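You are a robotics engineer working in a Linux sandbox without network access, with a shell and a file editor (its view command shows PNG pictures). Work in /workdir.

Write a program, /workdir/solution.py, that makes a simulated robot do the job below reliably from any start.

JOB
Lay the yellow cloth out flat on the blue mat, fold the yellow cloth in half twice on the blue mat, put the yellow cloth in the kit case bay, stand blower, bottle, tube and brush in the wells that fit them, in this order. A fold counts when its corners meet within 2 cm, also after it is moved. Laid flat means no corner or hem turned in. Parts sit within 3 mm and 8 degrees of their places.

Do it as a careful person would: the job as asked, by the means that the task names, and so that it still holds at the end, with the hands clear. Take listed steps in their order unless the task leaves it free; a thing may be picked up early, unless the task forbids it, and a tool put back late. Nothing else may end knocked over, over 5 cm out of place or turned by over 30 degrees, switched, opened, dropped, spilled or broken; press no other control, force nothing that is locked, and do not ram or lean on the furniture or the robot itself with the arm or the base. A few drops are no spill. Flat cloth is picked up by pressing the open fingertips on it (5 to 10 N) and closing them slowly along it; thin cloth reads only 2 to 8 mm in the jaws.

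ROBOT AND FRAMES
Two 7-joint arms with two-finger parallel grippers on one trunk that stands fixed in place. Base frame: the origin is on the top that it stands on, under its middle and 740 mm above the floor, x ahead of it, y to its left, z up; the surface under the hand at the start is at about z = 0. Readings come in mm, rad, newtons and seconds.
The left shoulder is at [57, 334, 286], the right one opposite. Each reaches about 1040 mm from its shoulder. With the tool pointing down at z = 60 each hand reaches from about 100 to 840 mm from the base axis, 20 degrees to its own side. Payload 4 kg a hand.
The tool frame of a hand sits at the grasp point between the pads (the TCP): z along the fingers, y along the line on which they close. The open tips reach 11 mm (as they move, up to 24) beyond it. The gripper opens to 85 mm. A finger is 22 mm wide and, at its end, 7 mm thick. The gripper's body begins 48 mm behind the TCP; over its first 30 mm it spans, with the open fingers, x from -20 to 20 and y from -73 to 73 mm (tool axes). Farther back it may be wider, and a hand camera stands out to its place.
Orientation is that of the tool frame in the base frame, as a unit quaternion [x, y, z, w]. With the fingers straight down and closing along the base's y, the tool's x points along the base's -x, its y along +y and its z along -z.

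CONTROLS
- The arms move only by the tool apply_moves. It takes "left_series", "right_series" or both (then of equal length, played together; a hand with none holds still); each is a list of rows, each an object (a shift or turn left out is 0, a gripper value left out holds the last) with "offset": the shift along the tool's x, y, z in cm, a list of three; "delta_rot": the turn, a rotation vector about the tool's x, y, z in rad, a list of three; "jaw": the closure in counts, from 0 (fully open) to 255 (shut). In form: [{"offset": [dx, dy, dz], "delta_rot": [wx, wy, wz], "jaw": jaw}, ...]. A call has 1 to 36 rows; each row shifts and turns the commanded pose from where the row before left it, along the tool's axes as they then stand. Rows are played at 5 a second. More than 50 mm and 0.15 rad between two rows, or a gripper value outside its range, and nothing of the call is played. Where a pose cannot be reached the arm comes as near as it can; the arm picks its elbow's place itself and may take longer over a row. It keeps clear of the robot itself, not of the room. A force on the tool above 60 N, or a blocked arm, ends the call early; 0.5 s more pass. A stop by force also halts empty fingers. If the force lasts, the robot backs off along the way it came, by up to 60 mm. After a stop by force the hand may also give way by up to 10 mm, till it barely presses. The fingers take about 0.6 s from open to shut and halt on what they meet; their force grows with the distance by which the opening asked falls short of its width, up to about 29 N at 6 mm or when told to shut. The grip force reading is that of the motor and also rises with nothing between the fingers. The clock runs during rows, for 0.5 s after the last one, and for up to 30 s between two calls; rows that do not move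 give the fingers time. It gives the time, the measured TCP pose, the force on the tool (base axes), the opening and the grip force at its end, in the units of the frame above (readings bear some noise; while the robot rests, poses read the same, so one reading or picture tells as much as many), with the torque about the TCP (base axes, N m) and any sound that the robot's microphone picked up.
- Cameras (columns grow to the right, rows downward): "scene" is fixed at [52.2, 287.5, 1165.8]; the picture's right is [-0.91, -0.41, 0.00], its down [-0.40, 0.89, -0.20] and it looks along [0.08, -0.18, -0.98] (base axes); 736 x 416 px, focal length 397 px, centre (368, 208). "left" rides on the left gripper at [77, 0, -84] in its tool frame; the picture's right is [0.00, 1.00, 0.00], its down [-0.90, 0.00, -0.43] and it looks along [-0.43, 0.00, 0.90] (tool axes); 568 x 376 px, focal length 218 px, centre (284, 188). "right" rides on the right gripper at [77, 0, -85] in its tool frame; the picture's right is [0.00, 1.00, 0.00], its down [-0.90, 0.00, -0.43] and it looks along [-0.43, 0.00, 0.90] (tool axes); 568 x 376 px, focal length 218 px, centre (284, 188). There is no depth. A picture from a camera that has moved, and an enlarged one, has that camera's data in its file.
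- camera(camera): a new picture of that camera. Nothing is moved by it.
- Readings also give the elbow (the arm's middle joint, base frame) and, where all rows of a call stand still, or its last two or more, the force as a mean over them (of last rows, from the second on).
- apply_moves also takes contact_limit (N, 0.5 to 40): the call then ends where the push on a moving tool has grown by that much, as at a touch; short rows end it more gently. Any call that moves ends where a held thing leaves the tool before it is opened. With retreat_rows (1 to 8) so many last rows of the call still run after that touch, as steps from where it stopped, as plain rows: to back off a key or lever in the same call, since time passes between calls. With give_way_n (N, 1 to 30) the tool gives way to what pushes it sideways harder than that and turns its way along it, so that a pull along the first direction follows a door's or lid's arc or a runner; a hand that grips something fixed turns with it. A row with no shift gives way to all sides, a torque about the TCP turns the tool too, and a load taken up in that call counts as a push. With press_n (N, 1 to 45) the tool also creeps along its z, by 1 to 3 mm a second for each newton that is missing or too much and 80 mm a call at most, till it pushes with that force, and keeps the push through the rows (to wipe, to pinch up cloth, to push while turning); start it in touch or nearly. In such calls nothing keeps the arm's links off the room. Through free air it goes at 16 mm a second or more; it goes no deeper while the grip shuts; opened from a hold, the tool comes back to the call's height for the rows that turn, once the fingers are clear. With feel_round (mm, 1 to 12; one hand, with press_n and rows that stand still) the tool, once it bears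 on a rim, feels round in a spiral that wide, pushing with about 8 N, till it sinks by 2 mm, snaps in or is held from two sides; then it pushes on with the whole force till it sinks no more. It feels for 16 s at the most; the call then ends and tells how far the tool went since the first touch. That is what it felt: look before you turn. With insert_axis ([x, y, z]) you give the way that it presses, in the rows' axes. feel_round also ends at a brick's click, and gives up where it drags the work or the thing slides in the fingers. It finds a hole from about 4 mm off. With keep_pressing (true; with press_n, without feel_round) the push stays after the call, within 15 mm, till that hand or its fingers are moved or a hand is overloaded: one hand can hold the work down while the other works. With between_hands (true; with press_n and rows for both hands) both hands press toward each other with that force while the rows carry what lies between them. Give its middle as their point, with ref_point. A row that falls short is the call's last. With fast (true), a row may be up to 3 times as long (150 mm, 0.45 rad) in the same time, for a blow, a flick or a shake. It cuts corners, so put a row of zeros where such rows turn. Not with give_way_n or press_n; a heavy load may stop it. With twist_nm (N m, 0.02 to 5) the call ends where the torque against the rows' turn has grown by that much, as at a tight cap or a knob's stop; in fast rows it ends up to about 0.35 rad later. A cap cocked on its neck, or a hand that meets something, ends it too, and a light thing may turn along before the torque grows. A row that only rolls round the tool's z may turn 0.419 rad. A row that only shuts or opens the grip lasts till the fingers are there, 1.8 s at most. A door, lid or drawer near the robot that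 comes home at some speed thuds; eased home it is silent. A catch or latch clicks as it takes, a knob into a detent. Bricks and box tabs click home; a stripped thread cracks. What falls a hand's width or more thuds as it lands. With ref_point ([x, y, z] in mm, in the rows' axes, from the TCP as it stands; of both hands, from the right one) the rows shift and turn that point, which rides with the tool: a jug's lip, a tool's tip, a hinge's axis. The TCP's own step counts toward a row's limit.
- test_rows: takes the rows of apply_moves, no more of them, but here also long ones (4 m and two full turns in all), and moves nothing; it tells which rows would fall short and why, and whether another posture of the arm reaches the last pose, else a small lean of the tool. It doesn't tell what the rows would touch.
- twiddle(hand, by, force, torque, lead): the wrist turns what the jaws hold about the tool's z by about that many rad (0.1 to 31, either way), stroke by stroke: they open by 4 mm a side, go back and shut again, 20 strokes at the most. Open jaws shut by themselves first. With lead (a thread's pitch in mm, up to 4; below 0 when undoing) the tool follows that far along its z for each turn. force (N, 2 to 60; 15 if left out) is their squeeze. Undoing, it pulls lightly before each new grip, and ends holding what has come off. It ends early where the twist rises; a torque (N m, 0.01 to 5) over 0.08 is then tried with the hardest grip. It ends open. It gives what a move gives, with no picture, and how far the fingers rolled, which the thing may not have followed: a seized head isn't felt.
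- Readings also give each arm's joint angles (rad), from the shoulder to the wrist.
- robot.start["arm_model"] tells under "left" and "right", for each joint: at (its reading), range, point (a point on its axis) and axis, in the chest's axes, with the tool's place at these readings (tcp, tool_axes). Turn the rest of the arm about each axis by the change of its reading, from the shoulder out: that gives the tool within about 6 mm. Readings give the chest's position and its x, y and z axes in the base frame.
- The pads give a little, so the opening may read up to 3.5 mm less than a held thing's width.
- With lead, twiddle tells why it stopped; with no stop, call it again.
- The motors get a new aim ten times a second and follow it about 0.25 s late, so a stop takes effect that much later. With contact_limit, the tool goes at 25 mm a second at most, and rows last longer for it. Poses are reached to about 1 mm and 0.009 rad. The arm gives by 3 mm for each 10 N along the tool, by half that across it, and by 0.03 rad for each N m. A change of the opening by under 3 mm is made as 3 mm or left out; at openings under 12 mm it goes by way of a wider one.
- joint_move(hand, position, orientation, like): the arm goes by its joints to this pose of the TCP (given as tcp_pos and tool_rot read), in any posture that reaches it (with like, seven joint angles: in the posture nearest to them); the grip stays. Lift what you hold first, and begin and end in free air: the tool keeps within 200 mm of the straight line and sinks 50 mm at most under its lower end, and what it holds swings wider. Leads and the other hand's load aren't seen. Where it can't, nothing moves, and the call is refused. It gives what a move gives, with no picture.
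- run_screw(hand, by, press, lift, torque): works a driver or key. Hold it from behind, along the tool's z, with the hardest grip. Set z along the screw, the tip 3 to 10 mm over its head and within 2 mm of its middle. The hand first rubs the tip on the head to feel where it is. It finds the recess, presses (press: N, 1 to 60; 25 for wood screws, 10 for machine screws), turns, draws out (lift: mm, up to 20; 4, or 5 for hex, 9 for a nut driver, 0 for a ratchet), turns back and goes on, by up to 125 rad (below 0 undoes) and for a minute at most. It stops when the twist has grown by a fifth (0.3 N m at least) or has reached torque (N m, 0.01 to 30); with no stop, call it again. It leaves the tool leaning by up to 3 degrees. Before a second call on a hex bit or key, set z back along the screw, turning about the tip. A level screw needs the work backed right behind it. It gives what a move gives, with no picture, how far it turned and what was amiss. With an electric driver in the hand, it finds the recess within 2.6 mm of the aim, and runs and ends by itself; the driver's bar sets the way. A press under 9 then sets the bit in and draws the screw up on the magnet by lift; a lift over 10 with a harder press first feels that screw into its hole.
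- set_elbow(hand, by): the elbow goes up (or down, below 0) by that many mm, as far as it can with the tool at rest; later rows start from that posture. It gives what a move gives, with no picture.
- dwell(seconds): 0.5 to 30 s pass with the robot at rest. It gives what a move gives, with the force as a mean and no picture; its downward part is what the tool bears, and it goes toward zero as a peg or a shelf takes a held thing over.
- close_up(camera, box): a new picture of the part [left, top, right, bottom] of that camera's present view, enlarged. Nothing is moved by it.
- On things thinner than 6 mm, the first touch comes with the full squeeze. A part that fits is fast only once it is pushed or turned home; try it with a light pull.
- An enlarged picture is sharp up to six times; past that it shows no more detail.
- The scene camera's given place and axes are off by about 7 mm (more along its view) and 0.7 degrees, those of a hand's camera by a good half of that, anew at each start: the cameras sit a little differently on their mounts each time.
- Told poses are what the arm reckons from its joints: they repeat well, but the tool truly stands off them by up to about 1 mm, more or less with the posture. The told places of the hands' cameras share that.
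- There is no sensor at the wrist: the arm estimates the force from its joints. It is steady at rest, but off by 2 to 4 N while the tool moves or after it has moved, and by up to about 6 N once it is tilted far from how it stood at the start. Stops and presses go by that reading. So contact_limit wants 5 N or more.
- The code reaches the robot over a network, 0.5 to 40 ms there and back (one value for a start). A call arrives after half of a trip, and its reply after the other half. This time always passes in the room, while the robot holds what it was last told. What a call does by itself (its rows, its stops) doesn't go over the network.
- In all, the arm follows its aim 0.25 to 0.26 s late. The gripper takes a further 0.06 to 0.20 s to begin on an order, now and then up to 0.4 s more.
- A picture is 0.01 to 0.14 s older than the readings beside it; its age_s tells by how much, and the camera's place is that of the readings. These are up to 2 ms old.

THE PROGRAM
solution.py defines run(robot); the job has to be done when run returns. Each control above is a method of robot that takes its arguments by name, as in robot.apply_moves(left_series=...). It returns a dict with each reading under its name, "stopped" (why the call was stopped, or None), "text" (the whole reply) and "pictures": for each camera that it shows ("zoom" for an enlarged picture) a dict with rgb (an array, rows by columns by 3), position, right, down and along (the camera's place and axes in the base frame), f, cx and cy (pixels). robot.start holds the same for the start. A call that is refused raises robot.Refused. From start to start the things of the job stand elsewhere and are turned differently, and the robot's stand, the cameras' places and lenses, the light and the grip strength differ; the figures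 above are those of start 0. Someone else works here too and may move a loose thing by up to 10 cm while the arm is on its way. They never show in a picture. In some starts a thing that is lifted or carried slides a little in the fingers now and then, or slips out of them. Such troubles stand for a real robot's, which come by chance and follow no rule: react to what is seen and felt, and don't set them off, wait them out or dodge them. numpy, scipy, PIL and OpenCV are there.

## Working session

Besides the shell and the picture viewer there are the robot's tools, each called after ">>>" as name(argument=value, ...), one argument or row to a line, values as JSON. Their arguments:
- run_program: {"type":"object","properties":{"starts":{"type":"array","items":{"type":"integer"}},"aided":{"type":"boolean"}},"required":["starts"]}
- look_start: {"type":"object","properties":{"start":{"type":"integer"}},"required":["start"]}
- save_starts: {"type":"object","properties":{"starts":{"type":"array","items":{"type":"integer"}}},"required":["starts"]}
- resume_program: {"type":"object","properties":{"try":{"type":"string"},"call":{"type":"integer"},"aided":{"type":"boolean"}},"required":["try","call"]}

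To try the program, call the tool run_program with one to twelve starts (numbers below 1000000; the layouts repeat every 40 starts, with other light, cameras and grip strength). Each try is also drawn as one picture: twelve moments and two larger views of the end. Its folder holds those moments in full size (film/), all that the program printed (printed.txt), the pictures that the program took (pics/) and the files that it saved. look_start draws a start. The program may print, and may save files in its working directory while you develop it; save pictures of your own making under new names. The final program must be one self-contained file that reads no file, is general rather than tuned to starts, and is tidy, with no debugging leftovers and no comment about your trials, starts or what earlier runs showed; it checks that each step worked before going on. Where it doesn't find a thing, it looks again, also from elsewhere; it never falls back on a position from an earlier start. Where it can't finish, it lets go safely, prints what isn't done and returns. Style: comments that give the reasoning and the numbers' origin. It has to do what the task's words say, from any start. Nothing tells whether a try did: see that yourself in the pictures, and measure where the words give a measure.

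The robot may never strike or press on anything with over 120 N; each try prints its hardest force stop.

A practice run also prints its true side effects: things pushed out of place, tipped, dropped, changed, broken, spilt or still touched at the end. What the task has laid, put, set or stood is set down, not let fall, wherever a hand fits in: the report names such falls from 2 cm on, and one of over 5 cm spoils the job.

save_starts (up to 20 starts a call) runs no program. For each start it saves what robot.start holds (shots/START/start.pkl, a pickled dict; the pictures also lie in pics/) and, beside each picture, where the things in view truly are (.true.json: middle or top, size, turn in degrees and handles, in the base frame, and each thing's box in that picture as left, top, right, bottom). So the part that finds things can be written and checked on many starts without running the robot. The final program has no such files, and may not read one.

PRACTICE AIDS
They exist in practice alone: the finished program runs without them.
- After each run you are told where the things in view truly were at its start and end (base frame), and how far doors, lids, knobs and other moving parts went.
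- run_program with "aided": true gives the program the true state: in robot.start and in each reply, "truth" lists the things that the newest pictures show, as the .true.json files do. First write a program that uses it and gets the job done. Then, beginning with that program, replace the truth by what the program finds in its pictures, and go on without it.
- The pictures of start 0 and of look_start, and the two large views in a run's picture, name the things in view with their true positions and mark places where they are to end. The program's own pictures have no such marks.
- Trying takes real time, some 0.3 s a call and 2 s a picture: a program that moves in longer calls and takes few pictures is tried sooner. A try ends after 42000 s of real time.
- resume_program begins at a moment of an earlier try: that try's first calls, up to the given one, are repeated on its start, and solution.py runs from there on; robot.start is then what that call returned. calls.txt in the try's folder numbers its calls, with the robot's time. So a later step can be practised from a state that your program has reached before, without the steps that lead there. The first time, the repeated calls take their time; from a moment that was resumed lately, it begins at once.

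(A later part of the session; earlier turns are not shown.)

```bash
cd /workdir && cat dev/cloth.py
```

```text
# ---------------------------------------------------------------- handling the cloth

PRESS = 0.8       # the arm gives 3 mm for 10 N: this and the cloth's 1.7 mm press with about 8 N
LAYER = 0.8       # what each further layer adds under the fingertips
PINCH = 26.0      # opening before a pinch: the ridge that it pushes up is half as high
BITE = 3.0        # how far the outer fingertip stands on the cloth
INSET = 14.0      # of a pinch from the corner: half a finger and a margin
EMPTY = 0.25      # shut jaws read 0.0, and 0.7 more for each layer between them
NEAR = 125.0      # the least x for hanging cloth, which then clears the mast's foot
HANG = np.array([350.0, 40.0, 470.0])  # the cloth's diagonal (424) then hangs clear of the case
HANG_YAWS = 135.0 + np.arange(-150, 151, 30)
WATCH = tilted([350, -220, 215], -90, 75)
ASIDE = tilted([380, -330, 330], -90, 30)
LEANS = sorted(itertools.product((0, 5, -5, 10, -10, 15, -15, 20, -20, 28, 35), repeat=2), key=np.linalg.norm)
HEAP, FLAT, STRIP, PACKET, STOWED = range(5)


def tips_at(point, yaw, tilt):
    """The pose whose shut fingertips have their lowest edge at this point."""
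    pose = tilted(np.zeros(3), yaw, tilt)
    low = pose.axes @ [-HALF_FINGER * np.clip(tilt / 20, -1, 1), 0, tip_reach(0)]
    low[2] = -tip_reach(0) * np.cos(np.radians(tilt)) - HALF_FINGER * abs(np.sin(np.radians(tilt)))
    return pose.moved(point - low)


def holding(point, yaw, lean):
    """The pose that has the shut fingertips' middle at this point."""
    pose = Pose(point, yaw, lean)
    return pose.moved(-tip_reach(0) * pose.axes[:, 2])


def eased(hand, pose):
    """The pose, leant about its fingertips as little as it takes to be in reach."""
    tips = pose.pos + tip_reach(0) * pose.axes[:, 2]
    away = unit((pose.wrist - SHOULDER[hand])[:2])
    options = (holding(tips, pose.yaw, pose.lean + way * more * away) for more in range(0, 41, 4) for way in (1, -1))
    return next((option for option in options if in_reach(hand, option)), pose)


def shifted(poses, xy=(0, 0), z=0.0):
    return {hand: pose.moved(at_height(xy, z)) for hand, pose in poses.items()}


def pinch_points(edge, depth, z=0.0):
    """The points this deep inside an edge at which it is pinched near both ends."""
    return at_height([edge.start + INSET * edge.along, edge.end - INSET * edge.along] + depth * edge.inward, z)


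@dataclass(frozen=True)
class Way:
    """Both hands' poses from a pinch to its release; ends tells which end of the edge each one takes."""
    cost: float
    poses: list
    ends: dict


class Cloth:
    """Lays the cloth out, folds it and puts it into the bay. It looks before each step and
    goes on from the state that it sees, so a step that failed is made good."""

    def __init__(self, site):
        self.site, self.arms = site, site.arms
        self.stage, self.spreads = HEAP, 0
        self.random = np.random.default_rng(1)

    @property
    def middle(self):
        """Where the flat cloth is to lie: 18 inside the mat's far edge and 45 from the case."""
        return np.array([self.site.far - 18, self.site.case.outline()[:, 1].min() - 45]) - CLOTH / 2

    def in_bay(self, xy, margin=0.0):
        return bool(np.all(np.abs(self.site.case.local(xy) - BAY_MIDDLE) < BAY_HALF - margin))

    def floor(self, xy):
        return CASE_FLOOR if self.in_bay(xy) else 0.0

    def look(self):
        """Finds the cloth and checks on the case from afar, then takes the outline from four sides."""
        site = self.site
        site.travel({**site.lookout(self.middle[1], (380, 380)), "left": site.over_case()})
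        whole = [site.eyes.look(hand) for hand in HANDS]
        site.follow_case(whole[0])
        rough = Outline(whole, (10, site.right), (site.far + 40, site.case.centre[1] + 140))
        low, high = rough.line.min(axis=0) - 30, rough.line.max(axis=0) + 30
        box, views = box_round((low + high) / 2, (high - low) / 2, 0, 20), []
        for reaches in ((380, 480), (480, 380)):
            site.travel(site.lookout(np.clip(rough.middle[1], -150, 220), reaches))
            views += [site.eyes.look(hand, box) for hand in HANDS]
        outline = Outline(views, low, high, self.floor(rough.middle) + 1)
        if DEBUG: dump(outline, self)
        return outline

    def stage_of(self, outline):
        """What the outline shows. A heap can look like a fold, so it counts one step on at the most."""
        lengths = np.array([[outline.side(outward + more).length for more in (0, 180)] for outward in (0, 90)])
        stray = max(outline.stray(edge) for edge in outline.sides)
        inside = outline.line[:, 0].max() < self.site.far

        def sized(across, deep):
            return all(low < length < high for pair, (low, high) in zip(lengths, (across, deep)) for length in pair)

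        # A fold whose corners miss by some mm leaves the cloth wider than its half by half of that.
        whole, half = (CLOTH - 14, CLOTH + 12), (CLOTH / 2 - 14, CLOTH / 2 + 6)
        packet = sized((half[0], half[1] + 4), (half[0], half[1] + 4)) and stray < 14
        stages = {STOWED: packet and self.in_bay(outline.line, -2), PACKET: packet and not self.in_bay(outline.middle),
                  STRIP: sized(whole, half) and stray < 10,
                  FLAT: sized(whole, whole) and stray < 10 and outline.area > 0.96 * CLOTH ** 2}
        log('sides', R0(lengths), round(stray, 1))
        return max((stage for stage, seen in stages.items() if seen and inside and stage <= self.stage + 1), default=HEAP)

    # ------------------------------------------------------------ pinching

    def has_room(self, hand, pose, opening):
        return in_reach(hand, pose) and self.site.clearance(hand_balls(pose, opening)) > 3

    def pinch(self, poses, slide=(0, 0)):
        """Presses the fingertips on the cloth and shuts them, which ends in these poses. The hands
        slide by that much meanwhile. Returns whether each one holds cloth."""
        start = shifted(poses, -np.asarray(slide), -PRESS - 0.6)  # open tips are 0.6 shorter
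        self.arms.go(Step(shifted(start, z=13), speed=120), Step(start, speed=30),
                     Step(shifted(poses, z=-PRESS), dict.fromkeys(poses, 0), rows=6), Step(rows=1))
        log('pinch', {h: (self.arms.width(h), R0(self.arms.force(h))) for h in poses})
        return all(self.arms.width(hand) > EMPTY for hand in poses)

    def unpinch(self, poses, opening, slide=(0, 0)):
        """Undoes a pinch: the fingertips press on the cloth and draw its ridge flat as they open."""
        end = shifted(poses, -np.asarray(slide), -PRESS - 0.6)
        self.arms.go(Step(shifted(poses, z=-PRESS), speed=30), Step(end, dict.fromkeys(poses, opening + 4), rows=7),
                     Step(rows=1), Step(shifted(end, z=9), speed=30), Step(shifted(end, z=70)))

    def pair_way(self, stations):
        """The best way for both hands to take the ends of an edge through these pairs of points, closing
        across it. They lean along the edge as little as it takes to have reach and room. None if none does."""
        ways = []
        for first, *cameras in itertools.product((0, 1), (0, 180), (0, 180)):
            ends = {"left": first, "right": 1 - first}
            turns = np.unwrap([bearing(pair[first] - pair[1 - first]) for pair in stations], period=360)
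            if np.abs(wrap(turns - 90)).max() > 112:  # the arms would cross
                continue
            yaws = {}
            for hand, camera in zip(HANDS, cameras):
                halfway = Pose(stations[len(turns) // 2][ends[hand]], turns.mean() + camera)
                yaws[hand] = turns - turns.mean() + unwound(hand, halfway).yaw

            def poses_at(index, tilts):
                return {hand: tips_at(stations[index][ends[hand]], yaws[hand][index], tilt) for hand, tilt in zip(HANDS, tilts)}

            def fits(poses):
                return (all(self.has_room(hand, pose, PINCH + 8) for hand, pose in poses.items())
                        and hands_gap(poses, PINCH + 8) > 4 and arms_gap(poses) > 10)

            take, lay = (next((tilts for tilts in LEANS if fits(poses_at(index, tilts))), None) for index in (0, -1))
            for start, end in ((take, lay), (take, take), (lay, lay)) if take and lay else ():
                poses = [poses_at(index, tilts) for index, tilts in enumerate(np.linspace(start, end, len(stations)))]
                if all(fits(pair) for pair in poses):
                    turning = sum(abs(yaws[hand][0] - self.arms.aim[hand].yaw) for hand in HANDS) / 40
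                    ways.append(Way(np.abs([start, end]).sum() + np.ptp(turns) / 6 + turning, poses, ends))
                    break
        return min(ways, key=lambda way: way.cost, default=None)

    def take_edge(self, outline, edge, way, layers, opening=PINCH):
        """Pinches an edge at both ends, after a last look from just above. The inner fingers stay
        where they are, so that the cloth isn't dragged. Returns whether both hands hold these layers."""
        slide, poses = opening / 2 * edge.inward, dict(way.poses[0])
        self.site.travel(shifted(poses, -slide, 70), opening)
        log('way', round(way.cost), [(round(p.yaw), round(p.lean @ heading(p.yaw))) for q in (way.poses[0], way.poses[-1]) for p in q.values()])
        if not self.arms.can_follow(way.poses):
            self.site.unwind(12)
            self.site.travel(shifted(poses, -slide, 70), opening)
            if not self.arms.can_follow(way.poses):
                return False
        for hand, end in way.ends.items():
            point = pinch_points(edge, 0)[end][:2]
            shift = outline.shift_in(self.site.eyes.look(hand, box_round(point, 55, 0, 5)), point + 8 * edge.inward)
            if shift is None:
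                raise Trouble("the cloth is no longer where it was")
            shift = shift + outline.rim(point, edge.inward) * edge.inward
            poses[hand] = poses[hand].moved(at_height(shift, LAYER * (layers - 1)))
        # A ridge of one layer reads 1.4 to 2.4.
        if self.pinch(poses, slide) and (layers > 1 or all(self.arms.width(hand) < 2.7 for hand in HANDS)):
            return True
        self.unpinch(poses, opening, slide)
        return False

    def trailing_way(self, edge, hang, end, outward, run):
        """The way to lift the cloth by an edge till it hangs free, and trail it down so that this
        edge ends at the point end and faces outward. run is how far it is trailed."""
        points, back = pinch_points(edge, BITE + PINCH), -heading(outward)
        swing = wrap(outward - bearing(-edge.inward))
        start, end = points.mean(axis=0), at_height(end + (BITE + PINCH) * back, self.floor(end))

        def station(middle, share):
            return middle + turned(points - start, share * swing)

        up = at_height(start[:2] + 0.45 * hang * edge.inward, hang + CASE_TOP)
        up[:2] = np.clip(up[:2], (NEAR, -np.inf), np.inf)
        top = end + at_height(run * back, hang + CASE_TOP - end[2])
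        stations = [points, station(start + [0.1, 0.1, 0.3] * (up - start), 0)]
        stations += [station(up + share * (top - up), share) for share in np.linspace(0, 1, int(abs(swing) / 25) + 3)]
        stations += [station(end + at_height(far * back, z), 1)
                     for far, z in ((run, hang), (run - 0.22 * hang, 0.78 * hang), (30, 25), (8, 6), (0, 0))]
        return self.pair_way(stations)

    def trail(self, way, outward, layers):
        self.arms.go(*(Step(poses, speed=170) for poses in way.poses[1:-4]), Step(rows=4))
        log('hanging', [self.arms.width(h) for h in HANDS])
        if DEBUG: SPY.peek()
        self.arms.go(*(Step(poses, speed=speed) for poses, speed in zip(way.poses[-4:-1], (110, 150, 70))))
        self.unpinch(shifted(way.poses[-1], z=LAYER * (layers - 1)), PINCH, -(PINCH / 2 + 2) * heading(outward))

    # ------------------------------------------------------------ laying it flat

    def spread(self, outline):
        """Trails the cloth out by the neatest hem, or by a long part of one. Returns whether it did."""
        edges = outline.hems + [(edge, 60 + (CLOTH - edge.length) / 3) for edge in outline.hem_parts
                                if 120 < edge.length < CLOTH - 25]
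        plans = []
        for number, (edge, flaws) in enumerate(sorted(edges, key=lambda pair: pair[1])[:5]):
            for outward in (0, 180):
                if abs(wrap(outward - bearing(-edge.inward))) < 125 and pinch_points(edge, BITE)[:, 0].max() < self.site.far + 5:
                    end = self.middle + CLOTH / 2 * heading(outward)
                    run = min(end[0] - BITE - PINCH - NEAR, 370) if outward == 0 else 335
                    way = self.trailing_way(edge, np.hypot(CLOTH, CLOTH - edge.length) - BITE - PINCH + 5, end, outward, run)
                    if way:
                        plans.append((flaws + way.cost / 4, number, edge, way, outward))
        tried = []
        for _, number, edge, way, outward in sorted(plans, key=lambda plan: plan[0]):
            if number not in tried and len(tried) < 3:
                tried.append(number)
                log('spread', round(edge.length), 'faces', round(bearing(-edge.inward)), 'to', outward)
                if self.take_edge(outline, edge, way, 1):
                    self.trail(way, outward, 1)
                    return True
        return False

    def corner_pinch(self, corner):
        """The left hand's pose and opening for pinching up a corner of the outline; None if it has no room."""
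        edge = max(corner.before, corner.after, key=lambda edge: edge.length)
        if edge.length > 35 and corner.angle > 60:
            closing, opening = edge.inward, 30.0
            inset = min(INSET + self.random.uniform(0, 40), edge.length - 15)
            point = corner.tip + inset * (edge.along if edge is corner.after else -edge.along) + (BITE + opening / 2) * closing
        else:
            closing, opening = left_of(corner.inward), 40.0
            point = corner.tip + (corner.gap + 20) * corner.inward
        options = [unwound("left", tips_at(at_height(point, self.floor(point)), bearing(closing) + side, tilt))
                   for tilt in (0, 12, -12, 24, 36) for side in (90, -90)]
        options = [pose for pose in options if point[0] < self.site.far - 15
                   and self.has_room("left", pose, opening + 4) and in_reach("left", pose.raised(150))]
        pose = min(options, key=lambda pose: np.linalg.norm(pose.lean) + 0.05 * abs(pose.yaw - 100), default=None)
        return pose and (pose, opening)

    def take_corner(self, outline):
        """Lifts the cloth by the bend of its outline that looks most like one of its corners. Chance
        has a share in the choice, lest the same heap come about again and again."""
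        def looks(corner):
            return (min(corner.before.length, corner.after.length, 50) - abs(corner.angle - 78) - 3 * corner.gap
                    + self.random.uniform(0, 20))

        pinches = filter(None, map(self.corner_pinch, sorted(outline.corners, key=looks, reverse=True)))
        for pose, opening in itertools.islice(pinches, 3):
            log('corner', R0(pose.pos), opening, R0(pose.lean), R0(np.sort(np.linalg.norm(SPY.corners()[:, :2] - pose.pos[:2], axis=1))) if SPY.truth else '')
            self.site.travel({"left": pose.raised(70), "right": ASIDE}, opening)
            if self.pinch({"left": pose}):
                self.arms.go(Step({"left": pose.raised(150)}, speed=120))
                return
            self.unpinch({"left": pose}, opening)
        raise Trouble("no corner of the cloth could be pinched up")

    def scan(self):
        """Hangs the cloth from the left hand and turns it before the right one's camera."""
        yaws = HANG_YAWS if self.arms.aim["left"].yaw < HANG_YAWS.mean() else HANG_YAWS[::-1]
        self.arms.go(Step({"left": tips_at(HANG, yaws[0], 0), "right": WATCH}, {"right": JAW_MAX}, speed=150), Step(rows=8))
        views = {}
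        for yaw in yaws:
            self.arms.go(Step({"left": tips_at(HANG, yaw, 0)}, rows=5), Step(rows=3))
            views[yaw] = self.site.eyes.look("right", box_round(HANG, 100, HANG[2] - 430, HANG[2] - 130))
        if DEBUG: dump_scan(HANG, views)
        return Drape(HANG, views)

    def snatch(self, tip):
        """Turns this tip of the hanging cloth toward the right hand, which takes it. Returns the spot, or None."""
        yaw = HANG_YAWS.mean() + np.clip(wrap(-62 - tip.facing - HANG_YAWS.mean()), -150, 150)
        facing = np.clip(wrap(tip.facing + yaw), -70, -45)
        spot = HANG + turned(tip.point - 16 * unit(tip.point), yaw) - at_height(18 * heading(facing), 0)
        pose = tilted(spot, facing, 70)
        ready, there = (pose.moved(-back * pose.axes[:, 2]) for back in (100, tip_reach(0)))
        if not (in_reach("right", ready) and self.has_room("right", there, 56)):
            log('no reach', R0(spot), round(facing))
            return None
        turn_rows = int(abs(yaw - self.arms.aim["left"].yaw) / 6) + 1
        self.arms.go(Step({"left": tips_at(HANG, yaw, 0), "right": ready}, {"right": 56}, rows=turn_rows), Step(rows=10))
        self.arms.go(Step({"right": there}, speed=80), Step(jaws={"right": 0}, rows=4), Step(rows=1))
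        log('snatch', round(tip.distance), round(tip.seen, 1), round(np.linalg.norm(tip.point[:2])), R0(spot), round(facing), self.arms.width("right"))
        if self.arms.width("right") > EMPTY:
            return spot
        self.arms.go(Step(jaws={"right": 56}, rows=2), Step({"right": ready}))
        return None

    def lay_from_air(self, spot):
        """Swings the line between the two grips level, and trails the cloth onto the mat toward the
        robot. The grips stay crumpled, but the hem that hung lowest comes to lie free and straight."""
        span = np.linalg.norm(spot - HANG) - 4
        far, y = self.site.far, self.middle[1] - 10
        yaws = {"left": 90 if self.arms.aim["left"].yaw < 180 else 255, "right": -90}
        way = [{hand: eased(hand, holding([far + dx, y + SIDE[hand] * span / 2, z], yaws[hand], (0, 0))) for hand in HANDS}
               for dx, z in ((30, 335), (-35, 270), (-165, 140), (-285, 25), (-315, 10))]
        now, first, swing = dict(self.arms.aim), unit(HANG - spot), []
        for share in np.linspace(0, 1, 7)[1:]:
            line = span * unit((1 - share) * first + share * np.array([0, 1, 0]))
            upper = HANG + [share, share, share ** 2] * ([far + 30, y + span / 2, 335] - HANG)
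            poses = {hand: now[hand].toward(way[0][hand], share) for hand in HANDS}
            swing.append({hand: holding(point, pose.yaw, pose.lean)
                          for (hand, pose), point in zip(poses.items(), (upper, upper - line))})
        self.arms.go(*(Step(poses, speed=150) for poses in swing), Step(rows=5))
        log('level', round(span), [self.arms.width(h) for h in HANDS])
        if DEBUG: SPY.peek()
        self.arms.go(*(Step(poses, speed=140) for poses in way[1:]),
                     Step(shifted(way[-1], z=6), dict.fromkeys(HANDS, 36), rows=3), Step(rows=2),
                     Step(shifted(way[-1], z=90), speed=150))

    def flatten(self, outline):
        """Held at both ends of a hem, the cloth falls open. A heap shows no hem, so it is first hung
        from one corner, which brings the next ones out along its lower rim."""
        self.spreads += 1
        if (self.spreads <= 3 or outline.area > 0.8 * CLOTH ** 2 and self.spreads <= 7) and self.spread(outline):
            return
        self.spreads = 0
        self.take_corner(outline)
        tips = sorted((tip for tip in self.scan().tips if 200 < tip.distance < 345), key=lambda tip: -tip.promise)
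        log('tips', R0([(t.distance, t.promise) for t in tips[:4]]))
        for tip in tips[:3]:
            spot = self.snatch(tip)
            if spot is not None:
                self.lay_from_air(spot)
                return
        raise Trouble("no second corner of the hanging cloth could be taken")

    # ------------------------------------------------------------ folding and stowing

    def fold(self, outline, sides, layers):
        """Lays one of these sides on the opposite one. The arc stays inside the half circle round the
        crease, so the lower half is never pulled."""
        plans = []
        for outward in sides:
            edge, goal = outline.side(outward), outline.side(outward + 180)
            start, end = pinch_points(edge, BITE + FOLD_PINCH), pinch_points(goal, BITE + FOLD_PINCH, 3 + 2 * layers)[::-1]
            way = self.pair_way([start + share * (end - start) + 90 * np.sin(np.pi * share) * UP
                                 for share in np.linspace(0, 1, 11)])
            if way:
                plans.append((way, edge, goal))
        if not plans:
            self.stage = HEAP
            self.flatten(outline)
            return
        way, edge, goal = min(plans, key=lambda plan: plan[0].cost)
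        log('fold', round(bearing(-edge.inward)))
        if not self.take_edge(outline, edge, way, layers, FOLD_PINCH):
            raise Trouble("the edge to be folded over wasn't pinched up")
        self.arms.go(*(Step(poses, speed=90) for poses in way.poses[1:]), Step(rows=2))
        if DEBUG: SPY.peek(); [self.site.robot.camera(camera=h) for h in HANDS]
        past = shifted(way.poses[-1], -SWEEP * goal.inward)
        self.arms.go(Step(shifted(way.poses[-1], -20 * goal.inward), dict.fromkeys(HANDS, 40), rows=5), Step(rows=1),
                     Step(past, speed=40), Step(shifted(past, z=70), speed=120))

    def stow(self, outline):
        """Carries the packet by its far side, where all four hems lie, and trails it into the bay."""
        case, edge = self.site.case, outline.side(0)
        end = case.place(BAY_MIDDLE + [CLOTH / 4, 0])
        way = self.trailing_way(edge, CLOTH / 2 - BITE - PINCH + 12, end, case.turn, 135)
        if way is None:
            raise Trouble("no way into the bay was found for the cloth")
        log('stow')
        if not self.take_edge(outline, edge, way, 4):
            raise Trouble("the folded cloth wasn't pinched up")
        self.trail(way, case.turn, 4)

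    def recover(self):
        """After a step that failed: lowers what is still held onto the mat, and frees the hands."""
        arms = self.arms
        holders = [hand for hand in HANDS if arms.jaw[hand] < 5 and arms.width(hand) > EMPTY]
        if holders:
            hand, idle = holders[0], OTHER[holders[0]]
            arms.move(Step(jaws={idle: 40}, rows=3), Step({idle: arms.aim[idle].raised(50)}, speed=100))
            arms.move(Step({idle: tilted([380, 400 * SIDE[idle], 330], 90 * SIDE[idle], 25)}))
            height, yaw = max(arms.aim[hand].pos[2] - tip_reach(0), 60), np.clip(SIDE[hand] * arms.aim[hand].yaw, 45, 240)
            way = [(self.site.far - 30, self.middle[1], height), (max(self.site.far - 30 - height, 190), self.middle[1], 30)]
            arms.move(*(Step({hand: eased(hand, holding(point, SIDE[hand] * yaw, (0, 0)))}, speed=130) for point in way))
        self.site.withdraw()

    def finish(self):
        steps = {HEAP: self.flatten, FLAT: lambda outline: self.fold(outline, [180], 1),
                 STRIP: lambda outline: self.fold(outline, [90, -90], 2), PACKET: self.stow}
        for _ in range(ROUNDS):
            try:
                outline = self.look()
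                self.stage = self.stage_of(outline)
                log('STAGE', self.stage, SPY.cloth())
                if DEBUG: SPY.stages.append(self.stage); SPY.check_stop(self)
                if self.stage == STOWED:
                    return
                steps[self.stage](outline)
            except Trouble as trouble:
                print("Trying again:", trouble)
                self.recover()
        raise Trouble("the cloth didn't come to lie as it should")
```

```bash
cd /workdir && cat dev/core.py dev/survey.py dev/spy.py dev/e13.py
```

```text
from dataclasses import dataclass, replace
from functools import cached_property
import itertools
import re

import cv2
import numpy as np
from scipy import ndimage
from scipy.optimize import least_squares
from scipy.spatial.distance import cdist
from scipy.spatial.transform import Rotation

# Lengths are in mm and angles in degrees, in the base frame, unless a name says otherwise.

HANDS = ("left", "right")
SIDE = {"left": 1, "right": -1}
OTHER = {"left": "right", "right": "left"}
UP = np.array([0.0, 0.0, 1.0])
TOOL_DOWN = np.diag([-1.0, 1.0, -1.0])
JAW_MAX, HALF_FINGER = 85.0, 11.0
ROW_S, ROW_RAD, CALL_ROWS = 0.2, 0.14, 36  # apply_moves' row time and limits, the turn with a margin
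FULL_SPEED = 240.0                         # mm/s: 48 of the 50 mm allowed in a row

# From arm_model: the wrist lies 310 behind the TCP; with these links and the elbow's
# stop at 145 degrees it can be 243 to 735 from the shoulder. A margin is kept at both ends.
SHOULDER = {hand: np.array([60.0, 330.0 * SIDE[hand], 286.0]) for hand in HANDS}
UPPER_ARM, FOREARM, WRIST_BACK = 421.0, 314.0, 310.0
WRIST_NEAR, WRIST_FAR = 256.0, 712.0
WRIST_BEND, WRIST_ROLL = 110.0, 165.0  # the last two joints stop at 117 and 175


class Trouble(Exception):
    """A step did not work; the message says what was seen or felt."""


def unit(vector):
    return np.asarray(vector, float) / max(np.linalg.norm(vector), 1e-9)


def heading(angle):
    return np.array([np.cos(np.radians(angle)), np.sin(np.radians(angle))])


def bearing(vector):
    return float(np.degrees(np.arctan2(vector[1], vector[0])))


def wrap(angle):
    return (angle + 180.0) % 360.0 - 180.0


def left_of(vector):
    return np.array([-vector[1], vector[0]])


def at_height(xy, z):
    xy = np.asarray(xy, float)[..., :2]
    return np.concatenate([xy, np.full(xy.shape[:-1] + (1,), float(z))], axis=-1)


def tip_reach(opening):
    """How far the tips stand beyond the TCP: an arc through the stated 11 (open) and 24 (shut)."""
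    return 24.4 - 57.0 + np.sqrt(57.0 ** 2 - (opening / 2 - 5.0) ** 2)


# ---------------------------------------------------------------- moving the arms


@dataclass(frozen=True, eq=False)
class Pose:
    """A hand's pose. At yaw 0 it closes along y, with its camera toward the robot; yaw is not
    wrapped, so that a turn never crosses the wrist's stop. lean points where the wrist leans to."""
    pos: np.ndarray
    yaw: float
    lean: np.ndarray = (0.0, 0.0)

    def __post_init__(self):
        object.__setattr__(self, "pos", np.array(self.pos, float))
        object.__setattr__(self, "lean", np.array(self.lean, float))

    @cached_property
    def axes(self):
        lean = Rotation.from_rotvec([-self.lean[1], self.lean[0], 0.0], degrees=True)
        return (lean * Rotation.from_euler("z", self.yaw, degrees=True)).as_matrix() @ TOOL_DOWN

    @property
    def wrist(self):
        return self.pos - WRIST_BACK * self.axes[:, 2]

    def moved(self, shift):
        return replace(self, pos=self.pos + shift)

    def raised(self, by):
        return self.moved([0.0, 0.0, by])

    def toward(self, other, share):
        return Pose(self.pos + share * (other.pos - self.pos), self.yaw + share * (other.yaw - self.yaw),
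                    self.lean + share * (other.lean - self.lean))


def tilted(pos, yaw, tilt):
    """A pose tilted about the closing line, with the camera on the upper side."""
    return Pose(pos, yaw, tilt * heading(yaw))


def middle_yaw(hand, pose):
    """The yaw at which the last joint is at zero: the camera then faces away from the shoulder."""
    return bearing(pose.wrist - SHOULDER[hand]) + 180.0 * SIDE[hand]


def unwound(hand, pose):
    """The same pose, its yaw counted within the wrist's range."""
    middle = middle_yaw(hand, pose)
    return replace(pose, yaw=middle + wrap(pose.yaw - middle))


def forearm(hand, pose):
    """The direction from the elbow, in its highest place, to the wrist."""
    reach = pose.wrist - SHOULDER[hand]
    span = np.linalg.norm(reach)
    share = np.clip((span ** 2 + FOREARM ** 2 - UPPER_ARM ** 2) / (2 * span * FOREARM), -1, 1)
    return share * reach / span - np.sqrt(1 - share ** 2) * unit(UP - reach * reach[2] / span ** 2)


def plain_posture(hand, pose):
    """The seven joint angles at which the arm takes this pose within one upright plane."""
    azimuth, lower, tool = bearing(pose.wrist - SHOULDER[hand]), forearm(hand, pose), pose.axes[:, 2]
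    upper, hinge = unit(pose.wrist - FOREARM * lower - SHOULDER[hand]), at_height(heading(azimuth + 90), 0)

    def angle(first, second, axis):
        return np.degrees(np.arctan2(np.linalg.det([first, second, axis]), first @ second))

    bend, roll = unit(np.cross(lower, tool)), middle_yaw(hand, pose) - pose.yaw
    roll += wrap(angle(bend, -pose.axes[:, 1], tool) - roll)
    return np.array([-SIDE[hand] * azimuth, angle(UP, upper, hinge), 0, angle(upper, lower, hinge),
                     SIDE[hand] * angle(hinge, bend, lower), angle(lower, tool, bend), SIDE[hand] * roll])


def in_reach(hand, pose):
    """Whether the arm takes this pose in its plain posture, with all joints well within their ranges."""
    return (WRIST_NEAR < np.linalg.norm(pose.wrist - SHOULDER[hand]) < WRIST_FAR
            and bool(np.all(np.abs(plain_posture(hand, pose)[5:]) < (WRIST_BEND, WRIST_ROLL))))


def row_between(old, new):
    return {"offset": (old.axes.T @ (new.pos - old.pos) / 10).tolist(),
            "delta_rot": Rotation.from_matrix(old.axes.T @ new.axes).as_rotvec().tolist()}


def hand_balls(pose, opening):
    """The hand and wrist as balls (middles, radii), measured in the other hand's pictures."""
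    finger = [(x, side * (opening / 2 + 3.5), tip_reach(opening) - back, 5.5)
              for x in (-6, 6) for back in (5.5, 15, 25, 35) for side in (-1, 1)]
    links = [(0, side * y, z, radius) for side in (-1, 1)
             for y, z, radius in ((opening / 2 + 14, -20, 17), (opening / 4 + 30, -45, 21), (46, -68, 23))]
    body = [(0, 0, -70, 32), (0, 0, -110, 42), (82, 0, -98, 22), (50, 0, -100, 24), (-34, 0, -98, 27),
            (52, 25, -148, 33), (52, -25, -148, 33)] + [(0, 0, z, 52) for z in range(-160, -320, -50)]
    balls = np.array(finger + links + body, float)
    return pose.pos + balls[:, :3] @ pose.axes.T, balls[:, 3]


def gap_between(first, second):
    """The least gap between two sets of balls."""
    return float(np.min(cdist(first[0], second[0]) - first[1][:, None] - second[1]))


def hands_gap(poses, opening):
    """The gap between the hands. The robot itself holds their points 178 behind the TCP about 140 apart."""
    wrists = [poses[hand].pos - 178 * poses[hand].axes[:, 2] for hand in HANDS]
    return min(np.linalg.norm(wrists[0] - wrists[1]) - 140,
               gap_between(*(hand_balls(poses[hand], opening) for hand in HANDS)))


def arms_gap(poses):
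    """The gap between the forearms, which the robot keeps about 140 apart."""
    left, right = (poses[hand].wrist - np.linspace(0, FOREARM, 9)[:, None] * forearm(hand, poses[hand]) for hand in HANDS)
    return cdist(left, right).min() - 140


def along_way(first, last, pitch=40.0):
    """Both hands' poses along a straight stretch, about pitch mm (or half as many degrees) apart."""
    length = max(max(np.linalg.norm(last[hand].pos - first[hand].pos), 2 * abs(last[hand].yaw - first[hand].yaw))
                 for hand in last)
    return [{**first, **{hand: first[hand].toward(last[hand], share) for hand in last}}
            for share in np.linspace(0, 1, int(length / pitch) + 2)[1:]]


@dataclass
class Step:
    """One straight stretch for one or both hands; the jaws go evenly to their new opening."""
    poses: dict = None
    jaws: dict = None
    speed: float = FULL_SPEED
    rows: int = 1


class Arms:
    """Turns absolute poses into apply_moves' relative rows and keeps the newest readings."""

    def __init__(self, robot):
        self.robot = robot
        self.readings = dict(robot.start)
        self.aim, self.jaw = {}, {}
        for hand in HANDS:
            self.aim[hand] = self.first_pose(hand)
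            self.jaw[hand] = self.width(hand)

    def first_pose(self, hand):
        pose = self.measured(hand, 0.0)
        last_joint = np.degrees(self.readings[hand + "_joint angles"][6])
        return self.measured(hand, middle_yaw(hand, pose) - SIDE[hand] * last_joint)

    def measured(self, hand, near_yaw):
        axes = Rotation.from_quat(self.readings[hand + "_tool_rot"]).as_matrix()
        back = -axes[:, 2]
        lean = unit(back[:2]) * np.degrees(np.arctan2(np.linalg.norm(back[:2]), back[2]))
        upright = Rotation.from_rotvec([lean[1], -lean[0], 0.0], degrees=True).as_matrix() @ axes
        yaw = near_yaw + wrap(bearing(-upright[:, 0]) - near_yaw)
        return Pose(self.readings[hand + "_tcp_pos"], yaw, lean)

    def pose(self, hand):
        return self.measured(hand, self.aim[hand].yaw)

    def width(self, hand):
        return self.readings[hand + "_width"]

    def force(self, hand):
        return np.array(self.readings[hand + "_ft_force"], float)

    def winding(self, hand):
        """How far the first and third joints have wound away from the plain posture."""
        off = np.degrees(self.readings[hand + "_joint angles"]) - plain_posture(hand, self.pose(hand))
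        return np.abs(off[[0, 2]]).max()

    def unwind(self, hand):
        """Brings the arm back to its plain posture, if it can. The hand ends where it began."""
        pose = self.pose(hand)
        log('unwind', hand, round(self.winding(hand)))
        try:
            self.readings.update(self.robot.joint_move(
                hand=hand, position=pose.pos.tolist(), orientation=Rotation.from_matrix(pose.axes).as_quat().tolist(),
                like=np.radians(plain_posture(hand, pose)).tolist()))
        except self.robot.Refused as refusal:
            print("The arm keeps its posture:", refusal)
        self.aim[hand] = self.pose(hand)

    def rows_for(self, steps, hands):
        """The rows of these steps, each with the aims and openings that it leads to."""
        aim, jaw, rows = dict(self.aim), dict(self.jaw), []
        for step in steps:
            first, first_jaw = dict(aim), dict(jaw)
            goal, count = {**aim, **(step.poses or {})}, step.rows
            for hand in hands:
                shift = np.linalg.norm(goal[hand].pos - aim[hand].pos)
                marks = [aim[hand].toward(goal[hand], share).axes for share in np.linspace(0, 1, 5)]
                turn = 4 * max(Rotation.from_matrix(a.T @ b).magnitude() for a, b in zip(marks, marks[1:]))
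                count = max(count, int(np.ceil(shift / (step.speed * ROW_S))), int(np.ceil(turn / ROW_RAD)))
            for share in np.arange(1, count + 1) / count:
                row = {}
                for hand in hands:
                    new = first[hand].toward(goal[hand], share)
                    row[hand], aim[hand] = row_between(aim[hand], new), new
                    if hand in (step.jaws or {}):
                        jaw[hand] = first_jaw[hand] + share * (step.jaws[hand] - first_jaw[hand])
                        row[hand]["jaw"] = int(np.clip(round(255 * (1 - jaw[hand] / JAW_MAX)), 0, 255))
                rows.append((row, dict(aim), dict(jaw)))
        return rows

    def move(self, *steps, **options):
        """Plays the steps. Returns why they ended early, or None."""
        hands = [hand for hand in HANDS if any(hand in {**(s.poses or {}), **(s.jaws or {})} for s in steps)]
        rows = self.rows_for(steps, hands)
        for first in range(0, len(rows), CALL_ROWS):
            part = rows[first:first + CALL_ROWS]
            series = {hand + "_series": [row[hand] for row, *_ in part] for hand in hands}
            reply = self.robot.apply_moves(**series, **options)
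            self.readings.update(reply)
            short = next((line for line in reply["text"].splitlines() if "out of reach" in line), None)
            cause = reply["stopped"] or short
            last = re.search(r"row (\d+)", reply["text"]) if cause else None
            _, self.aim, self.jaw = part[min(int(last.group(1)), len(part)) - 1 if last else -1]
            for hand in hands:
                # Rows add to the robot's own aim, which is known only from the readings after a
                # stop. Pressed on something the tool stands off its aim, so no reading is taken then.
                seen = self.pose(hand)
                astray = np.linalg.norm(seen.pos - self.aim[hand].pos) > 1.5 and seen.pos[2] > 75
                if cause or astray or "press_n" in options:
                    self.aim[hand] = seen
            if cause:
                return cause
        return None

    def go(self, *steps, **options):
        """Plays steps that have to run to their end."""
        cause = self.move(*steps, **options)
        if cause:
            raise Trouble(f"a move ended early: {cause}")

    def settle(self, *steps):
        """Plays steps that end in free air and rests there, so that pictures and readings agree."""
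        self.go(*steps, Step(rows=2))
        for hand in steps[-1].poses:
            self.aim[hand] = replace(self.aim[hand], pos=self.pose(hand).pos)

    def can_follow(self, way):
        """Asks the robot whether the hands can go through these poses from where they are."""
        aim, series = dict(self.aim), {hand: [] for hand in HANDS if any(hand in poses for poses in way)}
        for poses in way:
            first, goal = dict(aim), {**aim, **poses}
            count = int(max(abs(goal[hand].yaw - aim[hand].yaw) for hand in series) // 60) + 1
            for share, hand in itertools.product(np.arange(1, count + 1) / count, series):
                new = first[hand].toward(goal[hand], share)
                series[hand].append(row_between(aim[hand], new))
                aim[hand] = new
        try:
            text = self.robot.test_rows(**{hand + "_series": rows for hand, rows in series.items()})["text"]
        except self.robot.Refused:
            return False
        return "every row is in reach" in text and "fall short" not in text
# ---------------------------------------------------------------- the survey


CRUISE = 190.0  # TCP height at which fingers and camera pass over the tallest thing, the blower (116)
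# The mast's foot and the arms' bases, as stacks of balls.
POSTS = (np.array([(x, y, z) for x, y in ((0, 0), (60, 330), (60, -330)) for z in range(0, 200, 30)], float),
         np.repeat([68.0, 55.0, 55.0], 7))


class Site:
    """The robot with what it has learnt of the table: the case, the mat's edges and the cameras' corrections."""

    def __init__(self, robot):
        self.robot = robot
        self.arms = Arms(robot)
        self.eyes = Eyes(robot, self.arms)
        self.case, self.far, self.right = None, None, None
        self.things, self.stood = {}, []  # by name; the names of those that stand in their wells

    def clearance(self, balls, but=None):
        """The least gap between these balls and the case's walls, the robot's posts and the things."""
        middles, radii = balls
        local = self.case.local(middles)
        outside = np.linalg.norm(np.maximum(np.abs(local) - CASE_HALF, 0), axis=1)
        inside = np.maximum(np.min(BAY_HALF - np.abs(local - BAY_MIDDLE), axis=1), 0)
        walls = np.hypot(outside + inside, np.maximum(middles[:, 2] - CASE_TOP, 0))
        gaps = [np.min(walls - radii), gap_between(balls, POSTS)]
        return min(gaps + [gap_between(balls, thing.balls) for name, thing in self.things.items() if name != but])

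    def over_case(self):
        """A pose from which the left camera has all wells in sight, ahead of its fingers."""
        return tilted([370, self.case.centre[1] + 125, 390], 90, 25)

    def follow_case(self, view):
        """Checks in a whole view that the case is where it was, and finds it anew if it isn't."""
        empty = [name for name in WELLS if name not in self.stood] or list(WELLS)[-1:]
        wells = measure_wells(view, self.case, empty)
        if len(wells) < min(len(empty), 2):
            case, match = match_case(view, self.case.turn + np.arange(-32, 33, 2))
            log('case anew', R0(case.centre), case.turn, round(match, 2))
            if match > 0.45 and np.abs(case.outline() - self.case.outline()).max() > 6:
                self.move_case(fit_case(case, measure_wells(view, case, empty)))

    def move_case(self, case):
        self.case = case
        self.things.update({name: standing(name, case.well(name), CASE_FLOOR) for name in self.stood})

    def lookout(self, y, reaches):
        """Poses from which the cameras look down on the mat from either side of y. Each sees 420 mm
        toward the other and 60 the other way, where its fingers begin. From x = 380 on, the
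        upper arms lean forward, away from where the first joint winds."""
        return {hand: tilted([x, y + 195 * SIDE[hand], 380], 70 * SIDE[hand], 25) for hand, x in zip(HANDS, reaches)}

    def way_to(self, goal, opening=JAW_MAX):
        """A way through the air to these poses on which the empty hands keep apart; None if there is none."""
        now = self.arms.aim
        goal = {**now, **goal}
        high = {hand: now[hand].raised(max(CRUISE - now[hand].pos[2], 0)) for hand in HANDS}
        over = {hand: goal[hand].raised(max(CRUISE - goal[hand].pos[2], 0)) for hand in HANDS}

        def apart(poses):
            between = (poses["left"].pos - poses["right"].pos) * [1, 1, 0]
            shift = unit(between) * max(380 - np.linalg.norm(between), 0) / 2
            return {hand: poses[hand].moved(SIDE[hand] * shift) for hand in HANDS}

        # At the ends of this line, high over the table, each hand can turn any way.
        free = {hand: Pose([420, 230 * SIDE[hand], 330], high[hand].yaw) for hand in HANDS}
        detours = [[], [apart(over)], [apart(high)], [apart(high), apart(over)]]
        detours += [[apart(high), {**apart(high), hand: apart(over)[hand]}, apart(over)] for hand in HANDS]
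        detours += [[free, {hand: replace(free[hand], yaw=over[hand].yaw) for hand in HANDS}]]
        widest = max(opening, *self.arms.jaw.values())
        least = min(4, hands_gap(high, widest) - 2, hands_gap(over, widest) - 2)
        for detour in detours:
            way = [high, *detour, over, goal]
            passed = [poses for first, last in zip(way, way[1:-1]) for poses in along_way(first, last)]
            if all(hands_gap(poses, widest) > least for poses in passed) and self.arms.can_follow(way):
                return way
        return None

    def unwind(self, limit):
        """Moves close by a shoulder wind that arm's first joint toward its stop. While it is unwound
        the hand may sink by 50 mm, so it is first lifted."""
        wound = [hand for hand in HANDS if self.arms.winding(hand) > limit]
        low = {hand: pose.raised(CRUISE + 50 - pose.pos[2]) for hand, pose in self.arms.aim.items() if pose.pos[2] < CRUISE + 45}
        if wound and low:
            self.arms.move(Step(low), Step(rows=1))
        for hand in wound:
            self.arms.unwind(hand)

    def travel(self, goal, opening=JAW_MAX):
        for limit in (50, 12):
            self.unwind(limit)
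            way = self.way_to(goal, opening)
            if way:
                self.arms.settle(Step(way[0]), *(Step(poses, dict.fromkeys(HANDS, opening)) for poses in way[1:]))
                return
        raise Trouble("no clear way was found for the hands")

    def withdraw(self):
        """Opens the jaws a little wider than they stand, and lifts the hands straight off the table."""
        self.arms.move(Step(jaws={hand: min(self.arms.width(hand) + 20, JAW_MAX) for hand in HANDS}, rows=4))
        self.arms.move(Step({hand: pose.raised(max(CRUISE - pose.pos[2], 0)) for hand, pose in self.arms.aim.items()}, speed=100))

    def find_case(self):
        for x, y in ((420, 60), (380, 160), (460, -40)):
            self.travel({hand: tilted([x, y + 140 * SIDE[hand], 330], 30 * SIDE[hand], 25) for hand in HANDS})
            views = [self.eyes.look(camera) for camera in self.eyes.mounts]
            case, match = max((match_case(view) for view in views), key=lambda result: result[1])
            if match > 0.6:
                return case, views
        raise Trouble("the kit case wasn't found")

    def survey(self):
        """Sees the wells and the mat's edges with each hand turned several ways, which shows up the
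        errors of its camera's mount: they turn with the hand, and the table doesn't."""
        case, views = self.find_case()
        strip = case.place(STRIP_MIDDLE)

        def over(dx, dy, z, yaw, tilt):
            return tilted(at_height(strip + [dx, dy], z), yaw, tilt)

        views += [self.eyes.look(camera, case.strip_box()) for camera in self.eyes.mounts]
        aside = tilted([430, strip[1] + 200, 400], 90, 25)
        for left, right, near in ((over(60, 60, 230, 75, 25), over(100, -520, 300, -100, 25), "left"),
                                  (over(50, 40, 300, 170, 12), over(100, -480, 300, -175, 15), "left"),
                                  (aside, over(20, -100, 190, -85, 30), "right"),
                                  (aside, over(70, -100, 190, -25, 10), "right")):
            self.unwind(50)
            self.arms.settle(Step({"left": left, "right": right}))
            views += [self.eyes.look(near, case.strip_box()), self.eyes.look(near)]
            if near == "left":
                views.append(self.eyes.look("right"))
        self.case, self.far, self.right = calibrate(self.eyes, views, case)
import time,pickle,os,traceback,builtins
NAMES={'blower':'air blower','bottle':'lens fluid bottle','tube':'swab tube','brush':'lens brush'}
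ROUNDS=12;STOP=None;DEBUG=True
class Done(Exception): pass
class Spy:
    """dev wrapper: logs notable replies and keeps the truth"""
    def __init__(s,robot):
        global SPY;SPY=s
        s._r=robot;s.Refused=robot.Refused;s.start=dict(robot.start);s.truth={};s.clock=0;s.n=0;s.stages=[];s.troubles=[];s.k=0;s.pics=0
        s.resumed=s.start.get('clock',1)>0
        if s.resumed:
            s.start.update(s.dwell(seconds=.5))
            s.start['pictures']={c:s.camera(camera=c)['pictures'][c] for c in('scene','left','right')}
        s.note(s.start)
    def note(s,r):
        for t in r.get('truth') or []: s.truth[t['name']]=t
        s.clock=r.get('clock',s.clock)
    def __getattr__(s,k):
        f=getattr(s._r,k)
        def g(**kw):
            s.n+=1
            r=f(**kw);s.note(r)
            if k in('apply_moves','dwell','joint_move','set_elbow'):
                extra=[l[:170] for l in r['text'].split('\n') if not l.startswith(('left_','right_','chest','clock','left joints','right joints')) and 'changed by as much' not in l and 'so far' not in l]
                if extra: log('   !',extra)
            if k=='test_rows' and ('every row is in reach' not in r['text'] or 'fall short' in r['text']): log('   test:',r['text'][:260].replace('\n',' '))
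            return r
        return g
    def peek(s):
        if s.truth: s.camera(camera='scene')
    def cloth(s):
        t=s.truth.get('yellow cloth')
        return '' if t is None else f"{np.array(t['own_corners']).astype(int).tolist()} top {t['top_z']:.0f} open {t['lies_open']}".replace(', ',',')
    def corners(s): return np.array(s.truth['yellow cloth']['own_corners'])
    def check_stop(s,c):
        if STOP and STOP(c): raise Done()
def log(*a):
    with open('log.txt','a') as f: builtins.print(f'#{SPY.n} {SPY.clock:.0f}s',*a,file=f)
def print(*a): log('PRINT',*a);SPY.troubles.append(' '.join(map(str,a)))
def R0(x,d=0): return str(np.round(np.array(x,float),d).tolist() if d else np.round(np.array(x,float)).astype(int).tolist()).replace(' ','')
def miss(t):
    u=SPY.truth.get(NAMES[t.name])
    return '' if u is None else 'err'+R0(t.point(t.height/2)-u['centre'],1)+(f"tilt{u['tilt']}" if u['tilt'] else '')
def true_hold(hold,pose): return miss(hold.thing(pose))
def true_well(name,well):
    u=SPY.truth.get('kit case')
    return '' if u is None else R0(well-Case(np.array(u['centre'][:2]),u['yaw']-90).well(name),1)
def dump_hold(views,hold,pose):
    ims=[]
    for v in views:
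        im=v.picture['rgb'].copy()
        for p in v.project(hold.thing(pose).rims.reshape(-1,3)): cv2.circle(im,tuple(int(x) for x in np.clip(p,-9999,9999)),0,(255,255,0),1)
        ims.append(cv2.resize(im,(426,282)))
    cv2.imwrite(f'hold{SPY.n:03d}.jpg',np.hstack(ims)[...,::-1])
def dump(o,c,scale=1.2):
    half=max(np.ptp(o.line,axis=0).max()/2+25,130);scale=240/half;mid=(o.line.min(0)+o.line.max(0))/2
    pts=grid(mid-half,mid+half,1/scale)[::-1,::-1];v=o.views[0];name=f'o{SPY.k:02d}';SPY.k+=1
    im=np.ascontiguousarray(np.dstack([v.sample(v.picture['rgb'][...,k],at_height(pts,o.z)) for k in range(3)]).astype(np.uint8))
    px=lambda p:tuple(int(round(v)) for v in((pts[0,0]-p[:2])*scale)[::-1])
    for p in o.line[::4]: cv2.circle(im,px(p),0,(255,255,255),1)
    for e,f in o.hems: cv2.line(im,px(e.start-5*e.inward),px(e.end-5*e.inward),(0,255,0),1)
    if 'yellow cloth' in SPY.truth:
        for q in SPY.corners(): cv2.circle(im,px(q),3,(255,0,255),1)
    cv2.putText(im,f'{o.area/9e4:.2f} #{SPY.n}',(3,44),0,.6,(255,255,255),1)
    cv2.imwrite(name+'.png',im[...,::-1]);log('look',name)
    pickle.dump([(v.camera,dict(v.picture),SITE.eyes.mounts[v.camera]) for v in o.views]+[SPY.truth.get('yellow cloth')],open(name+'.pkl','wb'))
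def key_of(r): return '/workdir/dev/state/%.3f.pkl'%r.start['pictures']['scene']['position'].sum()
def keep(s):
    pickle.dump((s.eyes.mounts,(s.case.centre,s.case.turn),s.far,s.right),open(key_of(s.robot),'wb'))
def site_for(r):
    global SITE
    SITE=s=Site(r)
    if r.resumed: s.eyes.mounts,c,s.far,s.right=pickle.load(open(key_of(r),'rb'));s.case=Case(*c)
    else: s.survey();keep(s)
    return s
NS=[0]
def dump_scan(grip,views):
    pickle.dump((grip,[(y,v.camera,dict(v.picture),SITE.eyes.mounts[v.camera]) for y,v in views.items()],SPY.truth.get('yellow cloth')),open(f'scan{NS[0]}.pkl','wb'));NS[0]+=1
def guarded(f):
    def run(robot):
        r=Spy(robot)
        try: f(r);end='ok'
        except Done: end='stop'
        except Exception as e: log(traceback.format_exc());end=repr(e)[:150]
        builtins.print(end,f'{r.clock:.0f}s stages',''.join(map(str,r.stages)),'troubles',len(r.troubles))
    return run
ROUNDS=9;FOLD_PINCH=26;SWEEP=20
STOP=lambda c:len(SPY.stages)>1 and SPY.stages[-2]>=1 and SPY.stages[-1]==0
_so=Cloth.stage_of
def lenient(c,o):
    st=_so(c,o);a=o.area/CLOTH**2
    if st==HEAP and c.stage==FLAT and .42<a<.6: log('FORCED');return STRIP
    if st==HEAP and c.stage==STRIP and .2<a<.33: log('FORCED');return PACKET
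    return st
Cloth.stage_of=lenient
@guarded
def run(r):
    global FOLD_PINCH,SWEEP
    v=int(abs(r.start['pictures']['scene']['position'].sum())*1000)
    FOLD_PINCH=(26,20,15)[v%3];SWEEP=(20,20+FOLD_PINCH+22)[v//3%2];log('VARIANT',FOLD_PINCH,SWEEP)
    s=site_for(r);c=Cloth(s);p=Parts(s)
    p.clear_mat(c.look())
    log('CLEARED')
    try: c.finish()
    except (Done,Trouble): 
        if c.stage==HEAP and max(SPY.stages)<1: raise
    if c.stage!=STOWED: raise Done()
    p.locate()
    for n in WELLS: p.stand(n)
```

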